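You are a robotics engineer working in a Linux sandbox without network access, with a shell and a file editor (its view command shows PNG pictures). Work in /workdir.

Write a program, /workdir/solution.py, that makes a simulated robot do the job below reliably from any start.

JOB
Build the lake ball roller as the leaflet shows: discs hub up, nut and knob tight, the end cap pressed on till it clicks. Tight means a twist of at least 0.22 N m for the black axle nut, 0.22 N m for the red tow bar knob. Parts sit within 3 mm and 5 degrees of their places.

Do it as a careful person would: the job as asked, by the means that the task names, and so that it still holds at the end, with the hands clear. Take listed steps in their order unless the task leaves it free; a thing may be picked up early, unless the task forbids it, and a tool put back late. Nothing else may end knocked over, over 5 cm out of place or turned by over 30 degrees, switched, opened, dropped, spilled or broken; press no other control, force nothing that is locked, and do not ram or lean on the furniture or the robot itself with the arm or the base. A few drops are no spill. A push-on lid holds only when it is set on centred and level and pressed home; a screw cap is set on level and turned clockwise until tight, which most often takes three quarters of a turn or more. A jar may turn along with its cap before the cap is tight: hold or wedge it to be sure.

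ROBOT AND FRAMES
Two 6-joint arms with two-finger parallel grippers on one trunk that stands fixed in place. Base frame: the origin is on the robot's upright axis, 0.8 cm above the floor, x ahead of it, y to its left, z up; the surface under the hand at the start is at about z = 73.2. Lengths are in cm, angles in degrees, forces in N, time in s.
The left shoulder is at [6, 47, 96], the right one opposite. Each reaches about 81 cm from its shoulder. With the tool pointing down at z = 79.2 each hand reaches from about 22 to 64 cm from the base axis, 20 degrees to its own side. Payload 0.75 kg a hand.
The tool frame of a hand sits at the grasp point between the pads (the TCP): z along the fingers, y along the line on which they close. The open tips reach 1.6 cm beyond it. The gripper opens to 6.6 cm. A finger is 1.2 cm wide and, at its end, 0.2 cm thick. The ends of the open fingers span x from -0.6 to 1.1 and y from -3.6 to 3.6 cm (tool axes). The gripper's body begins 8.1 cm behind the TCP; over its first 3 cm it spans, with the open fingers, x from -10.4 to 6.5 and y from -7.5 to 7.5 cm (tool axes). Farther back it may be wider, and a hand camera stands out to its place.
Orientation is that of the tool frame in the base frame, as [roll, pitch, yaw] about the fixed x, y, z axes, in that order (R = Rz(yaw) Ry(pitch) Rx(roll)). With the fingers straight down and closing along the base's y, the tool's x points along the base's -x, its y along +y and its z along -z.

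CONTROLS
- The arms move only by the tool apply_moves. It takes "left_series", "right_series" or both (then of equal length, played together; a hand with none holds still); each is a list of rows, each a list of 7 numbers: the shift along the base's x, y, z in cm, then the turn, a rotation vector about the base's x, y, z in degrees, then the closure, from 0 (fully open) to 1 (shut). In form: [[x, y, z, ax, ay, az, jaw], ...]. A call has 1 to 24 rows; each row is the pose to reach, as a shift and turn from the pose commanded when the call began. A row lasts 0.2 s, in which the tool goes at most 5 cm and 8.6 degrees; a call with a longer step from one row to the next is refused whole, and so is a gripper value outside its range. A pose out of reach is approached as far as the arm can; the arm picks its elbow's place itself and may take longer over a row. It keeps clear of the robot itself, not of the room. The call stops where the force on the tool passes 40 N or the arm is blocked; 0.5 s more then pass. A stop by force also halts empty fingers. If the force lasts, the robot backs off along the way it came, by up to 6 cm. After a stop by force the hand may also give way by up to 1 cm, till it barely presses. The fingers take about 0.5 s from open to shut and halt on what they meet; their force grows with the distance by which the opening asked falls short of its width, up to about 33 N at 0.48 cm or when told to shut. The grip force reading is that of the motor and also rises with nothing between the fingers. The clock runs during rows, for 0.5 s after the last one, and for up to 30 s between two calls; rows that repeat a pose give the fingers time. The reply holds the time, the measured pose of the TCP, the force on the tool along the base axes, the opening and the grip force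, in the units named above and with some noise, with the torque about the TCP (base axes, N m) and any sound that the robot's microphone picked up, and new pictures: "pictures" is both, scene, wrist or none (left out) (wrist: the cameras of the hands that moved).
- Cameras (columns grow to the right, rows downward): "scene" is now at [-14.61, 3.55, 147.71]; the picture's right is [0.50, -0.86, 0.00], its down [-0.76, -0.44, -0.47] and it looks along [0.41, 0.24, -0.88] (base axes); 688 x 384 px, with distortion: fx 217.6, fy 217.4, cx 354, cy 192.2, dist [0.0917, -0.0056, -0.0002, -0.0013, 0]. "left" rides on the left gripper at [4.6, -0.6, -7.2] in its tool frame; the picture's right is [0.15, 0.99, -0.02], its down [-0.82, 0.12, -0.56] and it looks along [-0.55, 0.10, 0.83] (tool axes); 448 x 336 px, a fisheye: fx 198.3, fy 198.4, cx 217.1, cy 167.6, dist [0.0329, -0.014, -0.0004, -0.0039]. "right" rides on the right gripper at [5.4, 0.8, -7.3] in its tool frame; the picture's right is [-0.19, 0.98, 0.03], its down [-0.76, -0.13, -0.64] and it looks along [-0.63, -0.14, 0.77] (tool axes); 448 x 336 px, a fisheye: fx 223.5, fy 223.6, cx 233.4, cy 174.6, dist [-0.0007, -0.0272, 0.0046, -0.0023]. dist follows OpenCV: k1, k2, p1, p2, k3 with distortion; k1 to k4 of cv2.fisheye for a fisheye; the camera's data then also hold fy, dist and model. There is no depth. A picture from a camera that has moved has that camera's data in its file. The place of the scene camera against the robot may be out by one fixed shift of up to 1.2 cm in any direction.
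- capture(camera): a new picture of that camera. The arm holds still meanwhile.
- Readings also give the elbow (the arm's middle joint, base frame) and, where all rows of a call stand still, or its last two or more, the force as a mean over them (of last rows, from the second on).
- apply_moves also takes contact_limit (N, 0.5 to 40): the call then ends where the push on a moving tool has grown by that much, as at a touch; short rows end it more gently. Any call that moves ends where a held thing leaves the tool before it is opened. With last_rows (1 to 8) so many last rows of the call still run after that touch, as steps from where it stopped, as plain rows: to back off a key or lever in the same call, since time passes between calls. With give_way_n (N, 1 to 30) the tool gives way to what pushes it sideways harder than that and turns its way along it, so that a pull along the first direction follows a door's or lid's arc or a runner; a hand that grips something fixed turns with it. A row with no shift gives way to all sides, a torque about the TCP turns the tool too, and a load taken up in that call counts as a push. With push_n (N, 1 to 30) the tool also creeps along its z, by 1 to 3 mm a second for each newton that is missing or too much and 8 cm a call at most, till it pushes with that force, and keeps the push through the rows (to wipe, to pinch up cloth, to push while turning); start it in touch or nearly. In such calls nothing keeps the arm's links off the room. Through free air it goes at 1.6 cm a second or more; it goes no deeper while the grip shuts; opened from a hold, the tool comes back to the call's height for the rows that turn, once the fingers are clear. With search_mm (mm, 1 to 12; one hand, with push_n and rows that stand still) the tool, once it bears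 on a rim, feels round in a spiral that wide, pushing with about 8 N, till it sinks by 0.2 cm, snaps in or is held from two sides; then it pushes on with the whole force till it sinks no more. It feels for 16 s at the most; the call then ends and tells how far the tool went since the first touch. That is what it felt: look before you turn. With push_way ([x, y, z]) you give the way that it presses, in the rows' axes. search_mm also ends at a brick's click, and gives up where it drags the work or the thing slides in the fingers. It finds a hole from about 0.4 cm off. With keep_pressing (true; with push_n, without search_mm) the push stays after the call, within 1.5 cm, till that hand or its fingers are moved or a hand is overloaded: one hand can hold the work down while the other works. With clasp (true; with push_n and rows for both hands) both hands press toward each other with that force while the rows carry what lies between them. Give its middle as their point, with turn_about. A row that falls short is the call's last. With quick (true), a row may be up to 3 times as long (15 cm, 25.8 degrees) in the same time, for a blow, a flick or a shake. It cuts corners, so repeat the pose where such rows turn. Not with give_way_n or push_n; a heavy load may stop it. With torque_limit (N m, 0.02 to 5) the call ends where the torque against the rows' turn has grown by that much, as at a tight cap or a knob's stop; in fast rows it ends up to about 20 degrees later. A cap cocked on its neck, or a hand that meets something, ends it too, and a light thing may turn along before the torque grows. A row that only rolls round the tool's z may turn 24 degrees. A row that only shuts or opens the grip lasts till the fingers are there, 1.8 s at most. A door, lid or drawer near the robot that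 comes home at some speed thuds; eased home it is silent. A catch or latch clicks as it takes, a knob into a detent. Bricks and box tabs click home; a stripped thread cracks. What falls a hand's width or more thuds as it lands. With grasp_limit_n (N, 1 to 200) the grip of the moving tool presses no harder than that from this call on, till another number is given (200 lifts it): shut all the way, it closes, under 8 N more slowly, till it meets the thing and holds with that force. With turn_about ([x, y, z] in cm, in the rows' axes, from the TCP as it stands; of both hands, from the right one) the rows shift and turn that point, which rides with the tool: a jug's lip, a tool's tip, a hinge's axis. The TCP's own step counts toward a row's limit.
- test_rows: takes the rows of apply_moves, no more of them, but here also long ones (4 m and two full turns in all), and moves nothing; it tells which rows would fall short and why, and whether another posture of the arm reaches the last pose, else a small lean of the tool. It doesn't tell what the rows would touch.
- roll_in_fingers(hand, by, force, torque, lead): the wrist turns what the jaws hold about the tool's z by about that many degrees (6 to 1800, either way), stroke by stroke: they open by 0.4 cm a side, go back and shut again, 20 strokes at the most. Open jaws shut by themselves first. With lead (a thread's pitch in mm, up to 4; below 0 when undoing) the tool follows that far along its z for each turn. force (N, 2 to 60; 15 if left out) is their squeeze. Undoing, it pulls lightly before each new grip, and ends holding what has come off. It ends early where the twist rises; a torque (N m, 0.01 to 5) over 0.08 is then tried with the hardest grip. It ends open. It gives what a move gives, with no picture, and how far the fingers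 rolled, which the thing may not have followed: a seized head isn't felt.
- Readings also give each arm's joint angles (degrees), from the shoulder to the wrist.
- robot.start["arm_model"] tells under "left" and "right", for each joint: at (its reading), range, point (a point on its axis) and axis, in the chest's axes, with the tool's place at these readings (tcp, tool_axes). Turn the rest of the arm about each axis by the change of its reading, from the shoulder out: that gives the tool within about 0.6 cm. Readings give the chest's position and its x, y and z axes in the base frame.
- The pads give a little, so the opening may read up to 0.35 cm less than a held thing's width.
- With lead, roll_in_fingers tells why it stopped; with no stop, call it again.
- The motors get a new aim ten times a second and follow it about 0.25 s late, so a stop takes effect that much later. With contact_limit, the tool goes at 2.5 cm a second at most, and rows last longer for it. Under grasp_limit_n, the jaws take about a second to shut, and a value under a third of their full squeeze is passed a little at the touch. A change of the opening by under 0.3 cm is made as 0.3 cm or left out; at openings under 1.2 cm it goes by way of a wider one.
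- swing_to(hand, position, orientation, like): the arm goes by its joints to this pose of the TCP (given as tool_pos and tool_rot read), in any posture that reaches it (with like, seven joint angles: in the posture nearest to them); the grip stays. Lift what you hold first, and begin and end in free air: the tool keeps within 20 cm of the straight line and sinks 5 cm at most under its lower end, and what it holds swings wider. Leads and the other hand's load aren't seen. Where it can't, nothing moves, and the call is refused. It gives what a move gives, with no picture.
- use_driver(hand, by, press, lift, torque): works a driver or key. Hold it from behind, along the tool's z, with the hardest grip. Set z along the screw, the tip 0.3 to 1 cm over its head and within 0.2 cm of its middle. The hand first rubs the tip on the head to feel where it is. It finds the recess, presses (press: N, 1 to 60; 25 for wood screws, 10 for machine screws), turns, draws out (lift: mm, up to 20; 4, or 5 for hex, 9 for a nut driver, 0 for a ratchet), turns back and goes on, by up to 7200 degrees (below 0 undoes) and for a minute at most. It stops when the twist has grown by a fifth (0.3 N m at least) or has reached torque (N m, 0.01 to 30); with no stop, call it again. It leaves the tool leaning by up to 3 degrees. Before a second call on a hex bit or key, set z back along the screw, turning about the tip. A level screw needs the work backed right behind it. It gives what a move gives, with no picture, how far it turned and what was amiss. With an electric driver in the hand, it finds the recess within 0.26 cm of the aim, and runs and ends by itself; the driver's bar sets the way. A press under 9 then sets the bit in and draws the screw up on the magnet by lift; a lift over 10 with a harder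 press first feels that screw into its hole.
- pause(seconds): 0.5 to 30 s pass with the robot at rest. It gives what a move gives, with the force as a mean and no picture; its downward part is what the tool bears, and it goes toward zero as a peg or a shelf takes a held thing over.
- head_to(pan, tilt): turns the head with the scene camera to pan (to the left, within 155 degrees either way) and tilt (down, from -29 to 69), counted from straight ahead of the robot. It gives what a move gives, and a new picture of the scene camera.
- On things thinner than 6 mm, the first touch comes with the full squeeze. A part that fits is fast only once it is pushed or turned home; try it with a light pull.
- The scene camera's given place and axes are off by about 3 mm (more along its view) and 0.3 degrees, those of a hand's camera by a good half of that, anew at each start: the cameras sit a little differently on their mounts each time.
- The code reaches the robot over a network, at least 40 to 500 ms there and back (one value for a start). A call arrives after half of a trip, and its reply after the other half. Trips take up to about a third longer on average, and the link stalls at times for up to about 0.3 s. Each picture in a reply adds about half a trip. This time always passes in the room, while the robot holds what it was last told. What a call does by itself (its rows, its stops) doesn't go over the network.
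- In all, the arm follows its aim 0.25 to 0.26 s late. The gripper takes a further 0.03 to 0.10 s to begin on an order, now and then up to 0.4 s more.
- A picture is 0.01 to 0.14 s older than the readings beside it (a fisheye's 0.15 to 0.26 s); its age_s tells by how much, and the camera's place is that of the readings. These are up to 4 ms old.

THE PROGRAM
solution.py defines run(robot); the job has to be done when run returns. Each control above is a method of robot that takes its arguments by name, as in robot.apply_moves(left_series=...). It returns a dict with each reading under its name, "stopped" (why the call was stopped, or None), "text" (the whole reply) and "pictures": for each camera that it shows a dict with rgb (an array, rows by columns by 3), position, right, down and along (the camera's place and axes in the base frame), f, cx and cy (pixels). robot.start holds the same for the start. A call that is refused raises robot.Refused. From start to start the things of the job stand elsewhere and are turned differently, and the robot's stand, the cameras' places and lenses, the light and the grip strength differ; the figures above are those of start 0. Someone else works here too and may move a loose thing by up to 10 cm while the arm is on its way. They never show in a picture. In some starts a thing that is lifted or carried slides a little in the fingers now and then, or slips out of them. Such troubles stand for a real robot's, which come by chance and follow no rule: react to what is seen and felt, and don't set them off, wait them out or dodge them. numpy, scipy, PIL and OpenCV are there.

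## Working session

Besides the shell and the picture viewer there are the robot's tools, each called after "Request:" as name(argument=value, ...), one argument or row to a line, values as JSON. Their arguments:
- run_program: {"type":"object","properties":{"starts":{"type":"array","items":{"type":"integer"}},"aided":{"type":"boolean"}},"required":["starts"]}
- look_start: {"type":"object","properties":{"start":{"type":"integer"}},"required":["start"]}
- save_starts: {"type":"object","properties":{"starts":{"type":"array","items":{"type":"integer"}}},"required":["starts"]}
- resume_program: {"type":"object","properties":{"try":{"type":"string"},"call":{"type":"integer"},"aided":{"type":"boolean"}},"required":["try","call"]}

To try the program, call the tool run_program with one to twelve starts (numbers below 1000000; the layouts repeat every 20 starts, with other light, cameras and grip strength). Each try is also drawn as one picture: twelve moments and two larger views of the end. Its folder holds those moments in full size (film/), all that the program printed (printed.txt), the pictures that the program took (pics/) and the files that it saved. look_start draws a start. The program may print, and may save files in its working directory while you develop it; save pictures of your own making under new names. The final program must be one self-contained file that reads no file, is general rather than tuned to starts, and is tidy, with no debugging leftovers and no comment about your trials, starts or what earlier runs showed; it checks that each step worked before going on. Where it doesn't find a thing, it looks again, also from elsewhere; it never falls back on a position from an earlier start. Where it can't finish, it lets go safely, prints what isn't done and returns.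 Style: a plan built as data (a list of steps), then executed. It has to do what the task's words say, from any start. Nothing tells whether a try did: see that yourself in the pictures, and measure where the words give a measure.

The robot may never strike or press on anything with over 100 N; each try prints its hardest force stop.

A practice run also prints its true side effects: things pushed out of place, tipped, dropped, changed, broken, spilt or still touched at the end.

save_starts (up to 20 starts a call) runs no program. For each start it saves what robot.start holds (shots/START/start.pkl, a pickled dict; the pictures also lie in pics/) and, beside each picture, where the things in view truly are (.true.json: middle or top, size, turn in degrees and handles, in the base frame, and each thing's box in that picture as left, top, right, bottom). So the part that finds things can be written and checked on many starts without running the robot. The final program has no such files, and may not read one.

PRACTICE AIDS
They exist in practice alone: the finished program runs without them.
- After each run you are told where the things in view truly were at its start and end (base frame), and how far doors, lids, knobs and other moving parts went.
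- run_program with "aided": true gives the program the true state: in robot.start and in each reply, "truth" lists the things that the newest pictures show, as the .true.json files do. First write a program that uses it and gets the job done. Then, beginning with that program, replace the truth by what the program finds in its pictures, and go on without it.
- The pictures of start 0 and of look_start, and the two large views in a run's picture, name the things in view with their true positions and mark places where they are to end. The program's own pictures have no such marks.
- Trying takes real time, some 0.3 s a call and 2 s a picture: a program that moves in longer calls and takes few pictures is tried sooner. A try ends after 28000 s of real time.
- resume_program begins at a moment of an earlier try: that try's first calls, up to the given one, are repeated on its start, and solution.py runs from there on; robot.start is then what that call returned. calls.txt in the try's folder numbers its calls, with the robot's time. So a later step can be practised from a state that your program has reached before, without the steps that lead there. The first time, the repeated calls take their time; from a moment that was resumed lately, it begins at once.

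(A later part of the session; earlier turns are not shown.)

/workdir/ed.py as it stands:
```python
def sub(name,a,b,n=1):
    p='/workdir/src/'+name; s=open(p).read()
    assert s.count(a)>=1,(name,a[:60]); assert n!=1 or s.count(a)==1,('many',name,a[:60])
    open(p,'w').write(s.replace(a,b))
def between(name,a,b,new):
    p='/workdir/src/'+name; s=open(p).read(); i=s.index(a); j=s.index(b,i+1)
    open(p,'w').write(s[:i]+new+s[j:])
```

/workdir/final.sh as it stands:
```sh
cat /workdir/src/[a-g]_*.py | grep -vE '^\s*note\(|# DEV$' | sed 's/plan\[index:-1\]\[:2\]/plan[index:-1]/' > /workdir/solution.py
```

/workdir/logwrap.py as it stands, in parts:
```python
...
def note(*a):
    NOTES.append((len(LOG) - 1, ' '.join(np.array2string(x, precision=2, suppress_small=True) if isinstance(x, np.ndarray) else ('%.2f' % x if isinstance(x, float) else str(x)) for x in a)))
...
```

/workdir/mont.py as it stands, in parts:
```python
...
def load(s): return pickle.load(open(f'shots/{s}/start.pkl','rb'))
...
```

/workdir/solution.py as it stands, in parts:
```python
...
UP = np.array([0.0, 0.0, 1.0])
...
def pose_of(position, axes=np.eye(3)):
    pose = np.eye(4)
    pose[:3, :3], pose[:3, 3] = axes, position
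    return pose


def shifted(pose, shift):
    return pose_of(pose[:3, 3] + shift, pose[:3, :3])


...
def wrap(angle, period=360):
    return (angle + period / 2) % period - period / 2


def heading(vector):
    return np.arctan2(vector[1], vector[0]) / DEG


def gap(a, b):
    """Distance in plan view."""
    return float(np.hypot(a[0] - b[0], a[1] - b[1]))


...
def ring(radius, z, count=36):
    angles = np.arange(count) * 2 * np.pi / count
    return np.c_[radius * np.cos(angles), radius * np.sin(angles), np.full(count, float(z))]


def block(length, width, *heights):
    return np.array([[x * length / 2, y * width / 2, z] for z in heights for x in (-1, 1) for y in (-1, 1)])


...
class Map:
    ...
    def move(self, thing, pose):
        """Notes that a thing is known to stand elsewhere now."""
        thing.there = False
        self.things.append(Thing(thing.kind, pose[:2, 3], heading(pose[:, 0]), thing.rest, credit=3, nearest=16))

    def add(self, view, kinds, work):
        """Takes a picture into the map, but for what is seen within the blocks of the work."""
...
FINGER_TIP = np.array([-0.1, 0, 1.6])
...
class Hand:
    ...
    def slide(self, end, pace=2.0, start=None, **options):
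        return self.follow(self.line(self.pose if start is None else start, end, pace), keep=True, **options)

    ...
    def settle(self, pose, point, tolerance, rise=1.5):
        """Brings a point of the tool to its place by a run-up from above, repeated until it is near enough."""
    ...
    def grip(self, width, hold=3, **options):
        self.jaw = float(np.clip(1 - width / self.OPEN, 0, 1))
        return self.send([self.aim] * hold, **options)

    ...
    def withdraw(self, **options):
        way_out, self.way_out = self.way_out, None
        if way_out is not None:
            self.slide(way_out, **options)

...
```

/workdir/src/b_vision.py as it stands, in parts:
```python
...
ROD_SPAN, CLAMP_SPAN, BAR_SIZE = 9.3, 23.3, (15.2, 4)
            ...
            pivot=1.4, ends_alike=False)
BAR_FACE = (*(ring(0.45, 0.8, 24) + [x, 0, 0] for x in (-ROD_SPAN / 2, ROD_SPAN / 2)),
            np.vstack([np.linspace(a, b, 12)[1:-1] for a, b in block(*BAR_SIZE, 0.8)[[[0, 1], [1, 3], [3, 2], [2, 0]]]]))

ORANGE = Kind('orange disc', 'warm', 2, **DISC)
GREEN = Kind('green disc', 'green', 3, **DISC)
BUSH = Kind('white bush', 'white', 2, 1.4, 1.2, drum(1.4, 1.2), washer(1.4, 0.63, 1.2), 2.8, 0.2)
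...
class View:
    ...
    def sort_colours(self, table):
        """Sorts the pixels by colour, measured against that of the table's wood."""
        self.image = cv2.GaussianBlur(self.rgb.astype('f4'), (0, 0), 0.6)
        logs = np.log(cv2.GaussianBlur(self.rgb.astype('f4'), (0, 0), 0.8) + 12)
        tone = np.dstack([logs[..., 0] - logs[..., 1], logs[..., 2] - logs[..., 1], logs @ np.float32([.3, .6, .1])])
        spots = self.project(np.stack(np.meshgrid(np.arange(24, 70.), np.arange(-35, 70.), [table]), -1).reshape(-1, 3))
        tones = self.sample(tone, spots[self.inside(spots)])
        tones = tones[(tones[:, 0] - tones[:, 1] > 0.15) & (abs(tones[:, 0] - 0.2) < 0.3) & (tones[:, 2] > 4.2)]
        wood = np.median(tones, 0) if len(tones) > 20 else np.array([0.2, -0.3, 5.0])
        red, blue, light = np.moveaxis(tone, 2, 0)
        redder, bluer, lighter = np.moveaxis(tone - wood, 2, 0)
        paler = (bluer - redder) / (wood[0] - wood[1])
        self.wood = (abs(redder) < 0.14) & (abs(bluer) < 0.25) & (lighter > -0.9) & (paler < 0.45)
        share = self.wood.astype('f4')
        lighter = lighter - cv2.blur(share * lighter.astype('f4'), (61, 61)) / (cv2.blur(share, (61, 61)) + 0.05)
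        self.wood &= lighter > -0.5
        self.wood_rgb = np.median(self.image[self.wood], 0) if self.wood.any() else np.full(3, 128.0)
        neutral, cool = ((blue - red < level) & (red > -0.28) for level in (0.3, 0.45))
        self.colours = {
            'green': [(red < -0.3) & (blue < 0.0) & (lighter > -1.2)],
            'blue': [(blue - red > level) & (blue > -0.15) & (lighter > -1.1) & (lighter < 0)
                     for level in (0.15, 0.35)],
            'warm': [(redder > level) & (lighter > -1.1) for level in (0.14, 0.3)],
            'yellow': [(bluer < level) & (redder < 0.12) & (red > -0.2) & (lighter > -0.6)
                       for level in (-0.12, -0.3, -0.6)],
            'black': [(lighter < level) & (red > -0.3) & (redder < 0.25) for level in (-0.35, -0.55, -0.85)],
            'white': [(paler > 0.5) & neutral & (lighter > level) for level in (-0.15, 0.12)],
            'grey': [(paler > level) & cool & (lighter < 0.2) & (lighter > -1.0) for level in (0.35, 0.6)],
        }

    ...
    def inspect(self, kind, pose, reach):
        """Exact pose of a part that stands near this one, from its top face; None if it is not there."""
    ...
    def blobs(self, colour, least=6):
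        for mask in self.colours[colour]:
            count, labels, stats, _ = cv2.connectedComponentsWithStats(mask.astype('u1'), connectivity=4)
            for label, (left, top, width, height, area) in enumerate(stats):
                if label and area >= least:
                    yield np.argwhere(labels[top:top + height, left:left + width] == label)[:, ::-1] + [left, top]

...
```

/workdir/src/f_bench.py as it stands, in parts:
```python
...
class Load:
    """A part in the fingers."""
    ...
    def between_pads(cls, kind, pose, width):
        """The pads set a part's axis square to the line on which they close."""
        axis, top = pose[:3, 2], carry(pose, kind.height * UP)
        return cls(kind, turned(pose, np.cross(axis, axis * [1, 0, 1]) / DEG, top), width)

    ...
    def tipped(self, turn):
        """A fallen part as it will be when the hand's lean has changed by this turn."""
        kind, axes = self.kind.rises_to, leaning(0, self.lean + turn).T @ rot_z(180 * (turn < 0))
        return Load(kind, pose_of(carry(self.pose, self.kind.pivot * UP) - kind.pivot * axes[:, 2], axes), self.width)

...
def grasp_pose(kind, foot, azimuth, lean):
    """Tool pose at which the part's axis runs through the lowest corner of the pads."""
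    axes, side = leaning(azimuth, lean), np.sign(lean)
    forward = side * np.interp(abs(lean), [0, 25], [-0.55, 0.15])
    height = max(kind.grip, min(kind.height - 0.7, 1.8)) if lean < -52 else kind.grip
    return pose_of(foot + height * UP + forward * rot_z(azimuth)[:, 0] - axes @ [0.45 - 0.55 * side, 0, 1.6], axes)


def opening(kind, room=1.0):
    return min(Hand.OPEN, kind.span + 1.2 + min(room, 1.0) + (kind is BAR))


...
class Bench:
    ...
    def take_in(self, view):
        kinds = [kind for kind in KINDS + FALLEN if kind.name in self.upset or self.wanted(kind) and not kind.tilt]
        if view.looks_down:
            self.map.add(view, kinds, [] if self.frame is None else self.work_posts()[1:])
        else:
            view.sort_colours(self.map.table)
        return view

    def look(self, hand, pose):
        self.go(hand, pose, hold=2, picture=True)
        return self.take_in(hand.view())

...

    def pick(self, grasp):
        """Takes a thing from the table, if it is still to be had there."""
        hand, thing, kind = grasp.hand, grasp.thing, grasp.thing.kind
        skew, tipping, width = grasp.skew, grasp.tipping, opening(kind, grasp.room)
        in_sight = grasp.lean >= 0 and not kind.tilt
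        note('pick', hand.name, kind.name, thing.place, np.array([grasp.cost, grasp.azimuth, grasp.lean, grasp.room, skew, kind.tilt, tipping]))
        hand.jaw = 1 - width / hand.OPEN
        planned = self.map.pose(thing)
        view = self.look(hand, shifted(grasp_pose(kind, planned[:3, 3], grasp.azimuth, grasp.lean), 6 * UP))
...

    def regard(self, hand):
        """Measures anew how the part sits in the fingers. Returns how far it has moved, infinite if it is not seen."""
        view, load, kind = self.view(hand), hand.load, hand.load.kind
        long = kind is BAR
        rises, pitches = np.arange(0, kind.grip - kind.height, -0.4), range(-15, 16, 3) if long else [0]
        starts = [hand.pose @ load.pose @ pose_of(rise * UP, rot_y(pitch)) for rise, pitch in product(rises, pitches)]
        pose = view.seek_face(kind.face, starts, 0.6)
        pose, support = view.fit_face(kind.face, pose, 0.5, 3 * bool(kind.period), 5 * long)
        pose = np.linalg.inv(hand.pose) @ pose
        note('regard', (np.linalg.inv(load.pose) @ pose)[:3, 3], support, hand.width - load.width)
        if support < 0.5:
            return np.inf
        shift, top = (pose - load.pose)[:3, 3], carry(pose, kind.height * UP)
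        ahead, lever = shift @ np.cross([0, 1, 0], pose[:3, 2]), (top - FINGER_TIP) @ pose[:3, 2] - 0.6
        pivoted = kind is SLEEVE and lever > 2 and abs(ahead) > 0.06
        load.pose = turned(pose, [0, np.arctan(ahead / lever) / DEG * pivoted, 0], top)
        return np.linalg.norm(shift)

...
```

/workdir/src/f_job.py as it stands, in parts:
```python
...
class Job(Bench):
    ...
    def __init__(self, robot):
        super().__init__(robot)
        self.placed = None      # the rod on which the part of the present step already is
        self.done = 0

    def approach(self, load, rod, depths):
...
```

```bash
cd /workdir && cat > tmp_b.py <<'EOF'
from ed import *
v,b,j='b_vision.py','f_bench.py','f_job.py'
between(v,"BAR_FACE = ","\nORANGE = ","""BAR_EDGES = block(*BAR_SIZE, 0.8)[[[0, 1], [1, 3], [3, 2], [2, 0]]]
BAR_FACE = (*(ring(0.45, 0.8, 24) + [x, 0, 0] for x in (-ROD_SPAN / 2, ROD_SPAN / 2)),
            np.vstack([np.linspace(a, b, 12)[1:-1] for a, b in BAR_EDGES]))
""")
sub(v,"red, blue, light = np.moveaxis(tone, 2, 0)","red, blue, _ = np.moveaxis(tone, 2, 0)")
sub(v,"count, labels, stats, _ = cv2","_, labels, stats, _ = cv2")
sub(j,"        self.done = 0\n","        self.done = 0  # DEV\n")
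between(b,"    def pick(self, grasp):","    def regard(self, hand):",'''    def locate(self, grasp):
        """Looks at a thing from just above its grasp. Gives its pose and the azimuth for it, if it is as planned."""
        hand, thing, kind = grasp.hand, grasp.thing, grasp.thing.kind
        planned, skew = self.map.pose(thing), grasp.skew
        view = self.look(hand, shifted(grasp_pose(kind, planned[:3, 3], grasp.azimuth, grasp.lean), 6 * UP))
        reversed_ends = kind.tilt and not kind.ends_alike and abs(wrap(thing.yaw - heading(planned[:, 0]))) > 90
        if thing.kind is not kind or reversed_ends:
            return None
        if kind.tilt and not view.looks_down:
            return planned, grasp.azimuth
        seen = view.inspect(kind, self.map.pose(thing), 1.3) if thing.there else None
        if seen is None and thing.there and thing.rest:
            thing.rest = 0
            seen = view.inspect(kind, self.map.pose(thing), 1.8)
        if seen is None:
            thing.there = False
            self.missed.append((thing.place, grasp.azimuth))
            self.upset.add(kind.name)
            self.take_in(hand.view())
            return None
        twist = wrap(heading(seen[:, 0]) + skew - grasp.azimuth, kind.period) if kind.period else 0
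        if abs(twist) > 10 or gap(seen[:, 3], planned[:, 3]) > 0.8:
            self.map.move(thing, seen)
            return None
        return pose_of([*seen[:2, 3], self.map.table + thing.rest], seen[:3, :3]), grasp.azimuth + twist

    def close_on(self, grasp, pose, azimuth):
        """Goes down round a thing and shuts the fingers. Gives its pose between them, or None if it is not held."""
        hand, thing, kind = grasp.hand, grasp.thing, grasp.thing.kind
        tool, in_sight = grasp_pose(kind, pose[:3, 3], azimuth, grasp.lean), grasp.lean >= 0 and not kind.tilt
        hand.way_out = shifted(tool, 6 * UP)
        hand.slide(tool)
        miss = hand.miss(tool, FINGER_TIP)
        note('down', miss)
        if np.linalg.norm(miss) > 0.8:
            return None
        resting = np.clip(miss[2], 0, max(0.4 - thing.rest - kind.grip, 0))     # the tips may be on the table
        if np.hypot(*miss[:2]) > 0.25 or abs(miss[2] - resting) > 0.2:
            hand.settle(shifted(tool, resting * UP), FINGER_TIP, 0.15)
        hand.grip(0, picture=in_sight)
        note('grip', hand.width)
        if not -0.6 < hand.width - kind.span < 0.3 + 0.05 * abs(grasp.skew):
            return None
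        return self.view(hand).inspect(kind, pose, 0.9) if in_sight else pose

    def pick(self, grasp):
        """Takes a thing from the table, if it is still to be had there."""
        hand, thing, kind = grasp.hand, grasp.thing, grasp.thing.kind
        tipping, width = grasp.tipping, opening(kind, grasp.room)
        note('pick', hand.name, kind.name, thing.place, np.array([grasp.cost, grasp.azimuth, grasp.lean, grasp.room, grasp.skew, kind.tilt, tipping]))
        hand.jaw = 1 - width / hand.OPEN
        found = self.locate(grasp)
        if not found:
            return
        pose, azimuth = found
        self.missed.append((pose[:2, 3], azimuth))
        taken = self.close_on(grasp, pose, azimuth)
        if taken is None:
            hand.grip(width)
            hand.withdraw(hold=2, picture=True)
            self.upset.add(kind.name)
            thing.there = self.take_in(hand.view()).inspect(thing.kind, self.map.pose(thing), 1.3) is not None
            return
        self.missed.pop()
        thing.there, load = False, Load.between_pads(kind, np.linalg.inv(hand.pose) @ taken, hand.width)
        hand.load = replace(load.tipped(tipping) if tipping else load, home=(pose[:2, 3], thing.rest, azimuth))
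        hand.withdraw()

''')
EOF
python3 tmp_b.py; sh final.sh; python3 lint.py; awk 'length>120{print FNR": "$0}' solution.py; sh build.sh; python3 -c "import solution"
```

```text
never used {'_', '__lt__', '__str__'}
undefined {'trouble'}
adjust long 48
follow unused {'learnt'}
```

Request:
run_program(
  starts=[112,113,114,115,116,117,118,119,124,125],
  aided=true,
)

```text
start 112: the program ran to its end; ended at 2101 s after 665 calls; force stops 0; side effects: none; picture: runs/033_start112/film.png
truly, at the start (base frame, cm): white bush middle [42.1, -5.4, 73.7], turned 145.0 degrees; orange disc middle [28.8, 41.3, 73.9], turned 123.0 degrees; black spacer middle [30.6, 4.1, 74.4], turned 109.0 degrees; green disc middle [55.5, 9.8, 73.9], turned -118.0 degrees; black spacer middle [48.8, -20.1, 74.4], turned 144.0 degrees; green disc middle [39.9, 59.6, 73.9], turned -136.0 degrees; black spacer middle [52.1, -9.5, 74.4], turned 116.0 degrees; green disc middle [25.5, 55.3, 73.9], turned -60.0 degrees; black spacer middle [28.2, -18.5, 74.4], turned 166.0 degrees; orange disc middle [52.7, 44.1, 73.9], turned -154.0 degrees; white bush middle [26.5, -4.4, 73.7], turned 73.0 degrees; grey sleeve middle [33.8, -7.0, 78.9], turned -169.0 degrees; yellow rope bobbin middle [38.0, 18.9, 74.3], turned -175.0 degrees; grey sleeve middle [36.8, -10.9, 78.9], turned 4.0 degrees; side bar middle [31.4, 15.4, 75.1], turned 89.0 degrees; black axle nut middle [36.7, -19.8, 74.1], turned -170.0 degrees
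truly, at the end (base frame, cm): orange disc middle [44.1, 23.9, 75.9], turned 19.0 degrees; green disc middle [44.0, 23.9, 88.9], turned -144.0 degrees; green disc middle [44.1, 23.9, 80.3], turned 144.0 degrees; green disc middle [44.0, 23.9, 84.6], turned 170.0 degrees; orange disc middle [44.0, 23.9, 93.3], turned -97.0 degrees; grey sleeve middle [44.9, 14.7, 78.7], turned -47.0 degrees; yellow rope bobbin middle [45.0, 14.7, 84.7], turned -144.0 degrees; grey sleeve middle [45.0, 14.8, 90.7], turned 42.0 degrees; side bar middle [44.4, 19.3, 96.0], turned -85.0 degrees; black axle nut middle [44.1, 23.9, 97.4], turned 115.0 degrees; red tow bar knob middle [44.9, 14.8, 97.4], turned -145.0 degrees; blue end cap middle [44.1, 23.9, 99.5], turned 136.0 degrees
The roller is built.

start 113: the program ran to its end; ended at 1947 s after 644 calls; force stops 0; side effects: none; picture: runs/033_start113/film.png
truly, at the start (base frame, cm): white bush middle [54.1, -2.3, 75.0], turned 59.0 degrees; orange disc middle [27.9, 53.3, 75.3], turned 51.0 degrees; black spacer middle [62.3, -1.8, 75.7], turned 21.0 degrees; green disc middle [26.8, 74.5, 75.3], turned -42.0 degrees; black spacer middle [53.0, -17.3, 75.7], turned -81.0 degrees; green disc middle [42.4, 52.4, 75.3], turned -86.0 degrees; black spacer middle [35.7, 1.6, 75.7], turned 115.0 degrees; green disc middle [43.1, 72.6, 75.3], turned 23.0 degrees; black spacer middle [27.5, -2.6, 75.7], turned 4.0 degrees; orange disc middle [53.5, 7.1, 75.3], turned -123.0 degrees; white bush middle [48.7, -0.9, 75.0], turned 14.0 degrees; grey sleeve middle [42.3, -8.8, 80.2], turned 130.0 degrees; yellow rope bobbin middle [29.1, 13.1, 75.6], turned 115.0 degrees; grey sleeve middle [44.9, -14.3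, 80.2], turned 175.0 degrees; side bar middle [30.7, 28.3, 76.4], turned 89.0 degrees; black axle nut middle [36.1, 23.4, 75.5], turned 28.0 degrees
truly, at the end (base frame, cm): orange disc middle [43.8, 34.5, 77.2], turned -57.0 degrees; green disc middle [43.7, 34.5, 85.9], turned 170.0 degrees; green disc middle [43.7, 34.5, 90.2], turned 51.0 degrees; green disc middle [43.7, 34.4, 81.6], turned -81.0 degrees; orange disc middle [43.7, 34.5, 94.6], turned -104.0 degrees; grey sleeve middle [44.1, 25.3, 80.0], turned -149.0 degrees; yellow rope bobbin middle [44.1, 25.3, 86.0], turned 82.0 degrees; grey sleeve middle [44.1, 25.2, 92.0], turned -96.0 degrees; side bar middle [43.9, 29.8, 97.3], turned -88.0 degrees; black axle nut middle [43.7, 34.5, 98.8], turned 1.0 degrees; red tow bar knob middle [44.1, 25.3, 98.8], turned 161.0 degrees; blue end cap middle [43.7, 34.5, 100.8], turned -136.0 degrees
bridge side bar (axle): the side bar slipped out of the fingers
The roller is built.

start 114: the program ran to its end; ended at 1768 s after 590 calls; force stops 0; side effects: none; picture: runs/033_start114/film.png
truly, at the start (base frame, cm): white bush middle [39.3, 10.7, 75.6], turned -109.0 degrees; orange disc middle [35.9, 68.7, 75.8], turned -85.0 degrees; black spacer middle [51.7, 28.3, 76.3], turned -90.0 degrees; green disc middle [29.6, 50.5, 75.8], turned 75.0 degrees; black spacer middle [32.4, -0.8, 76.3], turned 160.0 degrees; green disc middle [46.5, 48.5, 75.8], turned 141.0 degrees; black spacer middle [28.3, -21.3, 76.3], turned -25.0 degrees; green disc middle [50.3, 62.8, 75.8], turned -162.0 degrees; black spacer middle [25.7, 0.3, 76.3], turned -54.0 degrees; orange disc middle [54.7, -0.3, 75.8], turned -78.0 degrees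; white bush middle [25.7, 6.9, 75.6], turned -10.0 degrees; grey sleeve middle [43.2, -9.2, 80.8], turned -6.0 degrees; yellow rope bobbin middle [35.6, 19.3, 76.2], turned 94.0 degrees; grey sleeve middle [44.5, -15.0, 80.8], turned -29.0 degrees; side bar middle [27.7, 32.1, 77.0], turned -85.0 degrees; black axle nut middle [52.9, 15.8, 76.0], turned -155.0 degrees
truly, at the end (base frame, cm): orange disc middle [45.0, 31.8, 77.8], turned 153.0 degrees; green disc middle [44.9, 31.8, 82.1], turned -29.0 degrees; green disc middle [45.0, 31.8, 90.8], turned -75.0 degrees; green disc middle [45.0, 31.8, 86.5], turned 101.0 degrees; orange disc middle [45.0, 31.8, 95.1], turned -54.0 degrees; grey sleeve middle [44.8, 22.5, 80.6], turned 73.0 degrees; yellow rope bobbin middle [44.9, 22.6, 86.6], turned 79.0 degrees; grey sleeve middle [44.7, 22.7, 92.6], turned 93.0 degrees; side bar middle [44.9, 27.1, 97.9], turned 89.0 degrees; black axle nut middle [45.0, 31.8, 99.3], turned -120.0 degrees; red tow bar knob middle [44.8, 22.6, 99.3], turned 39.0 degrees; blue end cap middle [45.0, 31.8, 101.4], turned -8.0 degrees
thread green disc (axle): the green disc slipped out of the fingers
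The roller is built.

start 115: the program ran to its end; ended at 1885 s after 569 calls; force stops 0; side effects: none; picture: runs/033_start115/film.png
truly, at the start (base frame, cm): white bush middle [41.3, 28.0, 74.8], turned 10.0 degrees; orange disc middle [31.4, 59.6, 75.0], turned 14.0 degrees; black spacer middle [33.3, 2.4, 75.5], turned 166.0 degrees; green disc middle [47.6, 77.1, 75.0], turned -94.0 degrees; black spacer middle [40.6, 16.0, 75.5], turned -24.0 degrees; green disc middle [64.8, 40.0, 75.0], turned -11.0 degrees; black spacer middle [63.1, 19.0, 75.5], turned -79.0 degrees; green disc middle [33.6, 72.6, 75.0], turned 139.0 degrees; black spacer middle [36.6, -5.7, 75.5], turned -88.0 degrees; orange disc middle [58.9, 58.3, 75.0], turned 107.0 degrees; white bush middle [55.1, 19.8, 74.8], turned 73.0 degrees; grey sleeve middle [50.3, 3.7, 80.0], turned 25.0 degrees; yellow rope bobbin middle [56.0, -10.5, 75.4], turned 64.0 degrees; grey sleeve middle [53.2, 0.7, 80.0], turned -109.0 degrees; side bar middle [36.1, 41.9, 76.2], turned 137.0 degrees; black axle nut middle [41.3, -10.3, 75.2], turned -88.0 degrees
truly, at the end (base frame, cm): orange disc middle [50.2, 43.9, 77.0], turned -86.0 degrees; green disc middle [50.2, 43.9, 85.7], turned -173.0 degrees; green disc middle [50.3, 43.9, 90.0], turned 30.0 degrees; green disc middle [50.3, 43.8, 81.3], turned 66.0 degrees; orange disc middle [50.3, 43.8, 94.3], turned 173.0 degrees; white bush middle [50.3, 43.9, 95.8], turned 96.0 degrees; grey sleeve middle [51.4, 34.7, 79.8], turned 99.0 degrees; yellow rope bobbin middle [51.3, 34.8, 85.8], turned -86.0 degrees; grey sleeve middle [51.4, 34.8, 91.8], turned -20.0 degrees; side bar middle [50.9, 39.3, 97.1], turned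 97.0 degrees; black axle nut middle [50.3, 43.9, 98.5], turned -41.0 degrees; red tow bar knob middle [51.3, 34.8, 98.5], turned -129.0 degrees; blue end cap middle [50.3, 43.9, 100.6], turned -153.0 degrees
The roller is built.

start 116: the program ran to its end; ended at 1856 s after 573 calls; force stops 0; side effects: none; picture: runs/033_start116/film.png
truly, at the start (base frame, cm): white bush middle [32.4, -19.5, 74.9], turned -37.0 degrees; orange disc middle [58.3, 72.8, 75.2], turned -110.0 degrees; black spacer middle [59.2, 29.0, 75.7], turned 4.0 degrees; green disc middle [51.7, 54.3, 75.2], turned -120.0 degrees; black spacer middle [30.0, -7.9, 75.7], turned -98.0 degrees; green disc middle [62.1, 16.7, 75.2], turned 0.0 degrees; black spacer middle [40.2, 4.0, 75.7], turned 154.0 degrees; green disc middle [42.7, 76.2, 75.2], turned 33.0 degrees; black spacer middle [39.9, 12.5, 75.7], turned 142.0 degrees; orange disc middle [38.6, 53.3, 75.2], turned 166.0 degrees; white bush middle [46.4, 1.3, 74.9], turned 113.0 degrees; grey sleeve middle [55.3, -6.9, 80.1], turned -37.0 degrees; yellow rope bobbin middle [43.1, 18.4, 75.5], turned -57.0 degrees; grey sleeve middle [56.9, -12.8, 80.1], turned 136.0 degrees; side bar middle [41.3, 34.4, 76.3], turned 75.0 degrees; black axle nut middle [28.5, 13.1, 75.4], turned -96.0 degrees
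truly, at the end (base frame, cm): orange disc middle [51.6, 35.7, 94.5], turned -169.0 degrees; green disc middle [51.5, 35.8, 90.2], turned -46.0 degrees; green disc middle [51.6, 35.8, 81.5], turned 1.0 degrees; green disc middle [51.7, 35.7, 85.8], turned -49.0 degrees; black spacer middle [51.6, 35.8, 79.3], turned 156.0 degrees; orange disc middle [51.6, 35.7, 77.2], turned -36.0 degrees; grey sleeve middle [50.8, 26.5, 79.9], turned 51.0 degrees; yellow rope bobbin middle [50.8, 26.5, 85.9], turned -61.0 degrees; grey sleeve middle [50.8, 26.5, 91.9], turned 3.0 degrees; side bar middle [51.2, 31.1, 97.2], turned -95.0 degrees; black axle nut middle [51.6, 35.7, 98.7], turned 71.0 degrees; red tow bar knob middle [50.8, 26.6, 98.7], turned 51.0 degrees; blue end cap middle [51.6, 35.7, 100.8], turned -19.0 degrees
The roller is built.

start 117: the program ran to its end; ended at 2101 s after 641 calls; force stops 0; side effects: none; picture: runs/033_start117/film.png
truly, at the start (base frame, cm): white bush middle [24.9, -14.9, 74.6], turned -129.0 degrees; orange disc middle [55.9, 68.8, 74.8], turned 125.0 degrees; black spacer middle [60.0, 6.5, 75.3], turned -31.0 degrees; green disc middle [36.6, 58.2, 74.8], turned -129.0 degrees; black spacer middle [27.9, 25.2, 75.3], turned -167.0 degrees; green disc middle [55.3, 47.8, 74.8], turned -9.0 degrees; black spacer middle [27.1, 7.5, 75.3], turned 142.0 degrees; green disc middle [32.6, 76.7, 74.8], turned -59.0 degrees; black spacer middle [48.5, 35.2, 75.3], turned -172.0 degrees; orange disc middle [65.8, 25.3, 74.8], turned -33.0 degrees; white bush middle [43.3, 21.7, 74.6], turned -65.0 degrees; grey sleeve middle [37.6, 4.4, 79.8], turned 134.0 degrees; yellow rope bobbin middle [58.1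, 33.8, 75.2], turned 156.0 degrees; grey sleeve middle [34.1, -1.8, 79.8], turned 47.0 degrees; side bar middle [24.8, 38.4, 76.0], turned -99.0 degrees; black axle nut middle [34.8, -10.6, 75.0], turned -163.0 degrees
truly, at the end (base frame, cm): orange disc middle [44.5, 44.0, 76.8], turned 14.0 degrees; green disc middle [44.5, 44.1, 81.2], turned 19.0 degrees; green disc middle [44.6, 44.0, 89.8], turned 53.0 degrees; green disc middle [44.5, 44.1, 85.5], turned 156.0 degrees; orange disc middle [44.5, 44.1, 94.2], turned -26.0 degrees; grey sleeve middle [44.3, 34.8, 79.6], turned -50.0 degrees; yellow rope bobbin middle [44.3, 34.8, 85.6], turned 46.0 degrees; grey sleeve middle [44.4, 34.9, 91.6], turned -144.0 degrees; side bar middle [44.4, 39.4, 96.9], turned -91.0 degrees; black axle nut middle [44.5, 44.1, 98.3], turned -40.0 degrees; red tow bar knob middle [44.3, 34.9, 98.3], turned 171.0 degrees; blue end cap middle [44.5, 44.1, 100.4], turned 14.0 degrees; bar rest middle [24.9, 38.4, 74.8], turned -102.0 degrees
The roller is built.

start 118: the program ran to its end; ended at 1706 s after 592 calls; force stops 0; side effects: none; picture: runs/033_start118/film.png
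truly, at the start (base frame, cm): white bush middle [35.6, -13.4, 74.2], turned -101.0 degrees; orange disc middle [35.3, 46.5, 74.4], turned 112.0 degrees; black spacer middle [57.4, 37.9, 74.9], turned -99.0 degrees; green disc middle [47.2, 71.4, 74.4], turned 167.0 degrees; black spacer middle [29.2, 24.9, 74.9], turned -22.0 degrees; green disc middle [63.6, 8.6, 74.4], turned -144.0 degrees; black spacer middle [40.5, -4.5, 74.9], turned -74.0 degrees; green disc middle [33.6, 67.0, 74.4], turned 14.0 degrees; black spacer middle [52.7, -20.0, 74.9], turned -60.0 degrees; orange disc middle [54.0, 52.5, 74.4], turned 63.0 degrees; white bush middle [40.4, 19.8, 74.2], turned -144.0 degrees; grey sleeve middle [57.6, -7.7, 79.4], turned -110.0 degrees; yellow rope bobbin middle [43.7, 5.3, 74.8], turned -61.0 degrees; grey sleeve middle [56.0, -12.4, 79.4], turned 63.0 degrees; side bar middle [34.3, 30.6, 75.6], turned -76.0 degrees; black axle nut middle [33.8, 11.2, 74.6], turned 28.0 degrees
truly, at the end (base frame, cm): orange disc middle [51.5, 33.7, 93.7], turned -70.0 degrees; green disc middle [51.4, 33.7, 85.1], turned 103.0 degrees; green disc middle [51.4, 33.8, 89.4], turned -104.0 degrees; green disc middle [51.4, 33.8, 80.7], turned -100.0 degrees; orange disc middle [51.4, 33.8, 76.4], turned -35.0 degrees; grey sleeve middle [51.7, 24.5, 91.2], turned 88.0 degrees; yellow rope bobbin middle [51.7, 24.6, 85.2], turned -2.0 degrees; grey sleeve middle [51.7, 24.6, 79.2], turned -96.0 degrees; side bar middle [51.6, 29.1, 96.5], turned 92.0 degrees; black axle nut middle [51.4, 33.8, 97.9], turned -59.0 degrees; red tow bar knob middle [51.7, 24.6, 97.9], turned -147.0 degrees; blue end cap middle [51.4, 33.8, 100.0], turned -109.0 degrees
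The roller is built.

start 119: the program ran to its end; ended at 2464 s after 744 calls; force stops 0; side effects: none; picture: runs/033_start119/film.png
truly, at the start (base frame, cm): white bush middle [60.9, -31.5, 74.2], turned 51.0 degrees; orange disc middle [37.0, 33.6, 74.4], turned -156.0 degrees; black spacer middle [45.7, -25.5, 74.9], turned 132.0 degrees; green disc middle [56.2, 61.3, 74.4], turned -62.0 degrees; black spacer middle [35.9, 0.0, 74.9], turned -146.0 degrees; green disc middle [52.5, 41.4, 74.4], turned 16.0 degrees; black spacer middle [66.3, 11.1, 74.9], turned -179.0 degrees; green disc middle [37.1, 64.7, 74.4], turned 7.0 degrees; black spacer middle [46.0, 2.1, 74.9], turned -158.0 degrees; orange disc middle [62.6, 26.1, 74.4], turned -146.0 degrees; white bush middle [38.6, -9.1, 74.2], turned 109.0 degrees; grey sleeve middle [63.4, -19.2, 79.4], turned -153.0 degrees; yellow rope bobbin middle [46.5, -16.3, 74.8], turned -138.0 degrees; grey sleeve middle [64.8, -22.1, 79.4], turned 119.0 degrees; side bar middle [35.6, 18.9, 75.6], turned 107.0 degrees; black axle nut middle [47.7, -4.8, 74.6], turned -102.0 degrees
truly, at the end (base frame, cm): orange disc middle [54.5, 22.6, 93.7], turned 7.0 degrees; green disc middle [54.6, 22.6, 85.1], turned -134.0 degrees; green disc middle [54.5, 22.6, 80.7], turned -44.0 degrees; green disc middle [54.6, 22.7, 89.4], turned -110.0 degrees; orange disc middle [54.6, 22.7, 76.4], turned 11.0 degrees; grey sleeve middle [55.2, 13.4, 79.2], turned 97.0 degrees; yellow rope bobbin middle [55.2, 13.4, 85.2], turned -45.0 degrees; grey sleeve middle [55.1, 13.4, 91.2], turned -89.0 degrees; side bar middle [54.9, 18.0, 96.5], turned -86.0 degrees; black axle nut middle [54.6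, 22.6, 97.9], turned -74.0 degrees; red tow bar knob middle [55.2, 13.5, 97.9], turned 156.0 degrees; blue end cap middle [54.6, 22.6, 100.0], turned -111.0 degrees
The roller is built.

start 124: the program ran to its end; ended at 2841 s after 1008 calls; force stops 0; side effects: none; picture: runs/033_start124/film.png
truly, at the start (base frame, cm): white bush middle [41.8, -27.6, 74.9], turned -149.0 degrees; orange disc middle [51.3, 67.9, 75.1], turned 13.0 degrees; black spacer middle [55.0, -12.7, 75.6], turned 82.0 degrees; green disc middle [69.2, 61.6, 75.1], turned -103.0 degrees; black spacer middle [51.5, 31.5, 75.6], turned -93.0 degrees; green disc middle [54.8, 41.6, 75.1], turned 171.0 degrees; black spacer middle [57.6, 2.4, 75.6], turned -9.0 degrees; green disc middle [71.0, -17.4, 75.1], turned -55.0 degrees; black spacer middle [39.4, 9.8, 75.6], turned 118.0 degrees; orange disc middle [70.7, 37.5, 75.1], turned 159.0 degrees; white bush middle [51.3, 14.0, 74.9], turned 14.0 degrees; grey sleeve middle [48.9, -2.7, 80.1], turned 160.0 degrees; yellow rope bobbin middle [40.3, -7.4, 75.5], turned 136.0 degrees; grey sleeve middle [46.6, -10.1, 80.1], turned -47.0 degrees; side bar middle [44.5, 26.3, 76.3], turned 82.0 degrees; black axle nut middle [51.8, -32.4, 75.3], turned -162.0 degrees
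truly, at the end (base frame, cm): orange disc middle [60.6, 24.1, 77.1], turned -65.0 degrees; black spacer middle [60.6, 23.9, 92.3], turned 138.0 degrees; green disc middle [60.6, 24.0, 81.4], turned -156.0 degrees; black spacer middle [60.5, 24.0, 83.6], turned 49.0 degrees; green disc middle [60.6, 24.0, 85.8], turned -59.0 degrees; black spacer middle [60.6, 24.0, 87.9], turned 36.0 degrees; green disc middle [60.5, 24.0, 90.1], turned -72.0 degrees; orange disc middle [60.5, 23.9, 94.4], turned -144.0 degrees; grey sleeve middle [59.7, 14.9, 79.9], turned 149.0 degrees; yellow rope bobbin middle [59.6, 14.9, 85.9], turned -153.0 degrees; grey sleeve middle [59.7, 14.9, 91.9], turned 22.0 degrees; side bar middle [60.1, 19.4, 97.2], turned 85.0 degrees; black axle nut middle [60.6, 24.0, 98.6], turned -177.0 degrees; red tow bar knob middle [59.6, 14.8, 98.6], turned -103.0 degrees; blue end cap middle [60.6, 24.0, 100.7], turned 144.0 degrees
screw on red tow bar knob (tow bar): the red tow bar knob cannot be picked up
screw on red tow bar knob (tow bar): the red tow bar knob cannot be picked up
screw on red tow bar knob (tow bar): the red tow bar knob cannot be picked up
screw on red tow bar knob (tow bar): the red tow bar knob cannot be picked up
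The roller is built.

start 125: the program ran to its end; ended at 2952 s after 932 calls; force stops 0; side effects: none; picture: runs/033_start125/film.png
truly, at the start (base frame, cm): white bush middle [37.5, 19.5, 74.0], turned -57.0 degrees; orange disc middle [68.9, -16.0, 74.2], turned -96.0 degrees; black spacer middle [27.0, 30.1, 74.7], turned -64.0 degrees; green disc middle [37.5, 28.3, 74.2], turned -83.0 degrees; black spacer middle [30.5, -9.6, 74.7], turned -123.0 degrees; green disc middle [46.1, 45.5, 74.2], turned 65.0 degrees; black spacer middle [46.2, -30.5, 74.7], turned -90.0 degrees; green disc middle [32.5, 46.0, 74.2], turned 112.0 degrees; black spacer middle [45.4, -5.2, 74.7], turned 28.0 degrees; orange disc middle [57.9, 19.9, 74.2], turned -171.0 degrees; white bush middle [63.1, 3.8, 74.0], turned 2.0 degrees; grey sleeve middle [50.9, -30.6, 79.2], turned -55.0 degrees; yellow rope bobbin middle [42.3, -8.7, 74.6], turned 32.0 degrees; grey sleeve middle [54.2, -34.3, 79.2], turned -139.0 degrees; side bar middle [29.2, 14.2, 75.4], turned -88.0 degrees; black axle nut middle [34.2, -37.8, 74.4], turned 95.0 degrees
truly, at the end (base frame, cm): orange disc middle [49.0, 12.7, 93.5], turned -82.0 degrees; green disc middle [48.9, 12.6, 89.2], turned 57.0 degrees; green disc middle [48.9, 12.7, 80.5], turned -34.0 degrees; black spacer middle [49.0, 12.6, 87.0], turned 155.0 degrees; green disc middle [49.0, 12.7, 84.9], turned -36.0 degrees; orange disc middle [49.0, 12.7, 76.2], turned 148.0 degrees; grey sleeve middle [50.1, 3.6, 79.0], turned 18.0 degrees; yellow rope bobbin middle [50.1, 3.6, 85.0], turned 125.0 degrees; grey sleeve middle [50.1, 3.5, 91.0], turned -2.0 degrees; side bar middle [49.5, 8.0, 96.3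], turned 97.0 degrees; black axle nut middle [48.9, 12.7, 97.7], turned -151.0 degrees; red tow bar knob middle [50.0, 3.5, 97.7], turned 10.0 degrees; blue end cap middle [48.9, 12.7, 99.8], turned -84.0 degrees
press on blue end cap (axle): the blue end cap is not seen in its place
press on blue end cap (axle): the blue end cap is not seen in its place
press on blue end cap (axle): the blue end cap is not seen in its place
press on blue end cap (axle): the blue end cap is not seen in its place
press on blue end cap (axle): the blue end cap is not seen in its place
press on blue end cap (axle): the blue end cap is not seen in its place
Stopped because the blue end cap is not seen in its place. Not done: press on blue end cap (axle)
```

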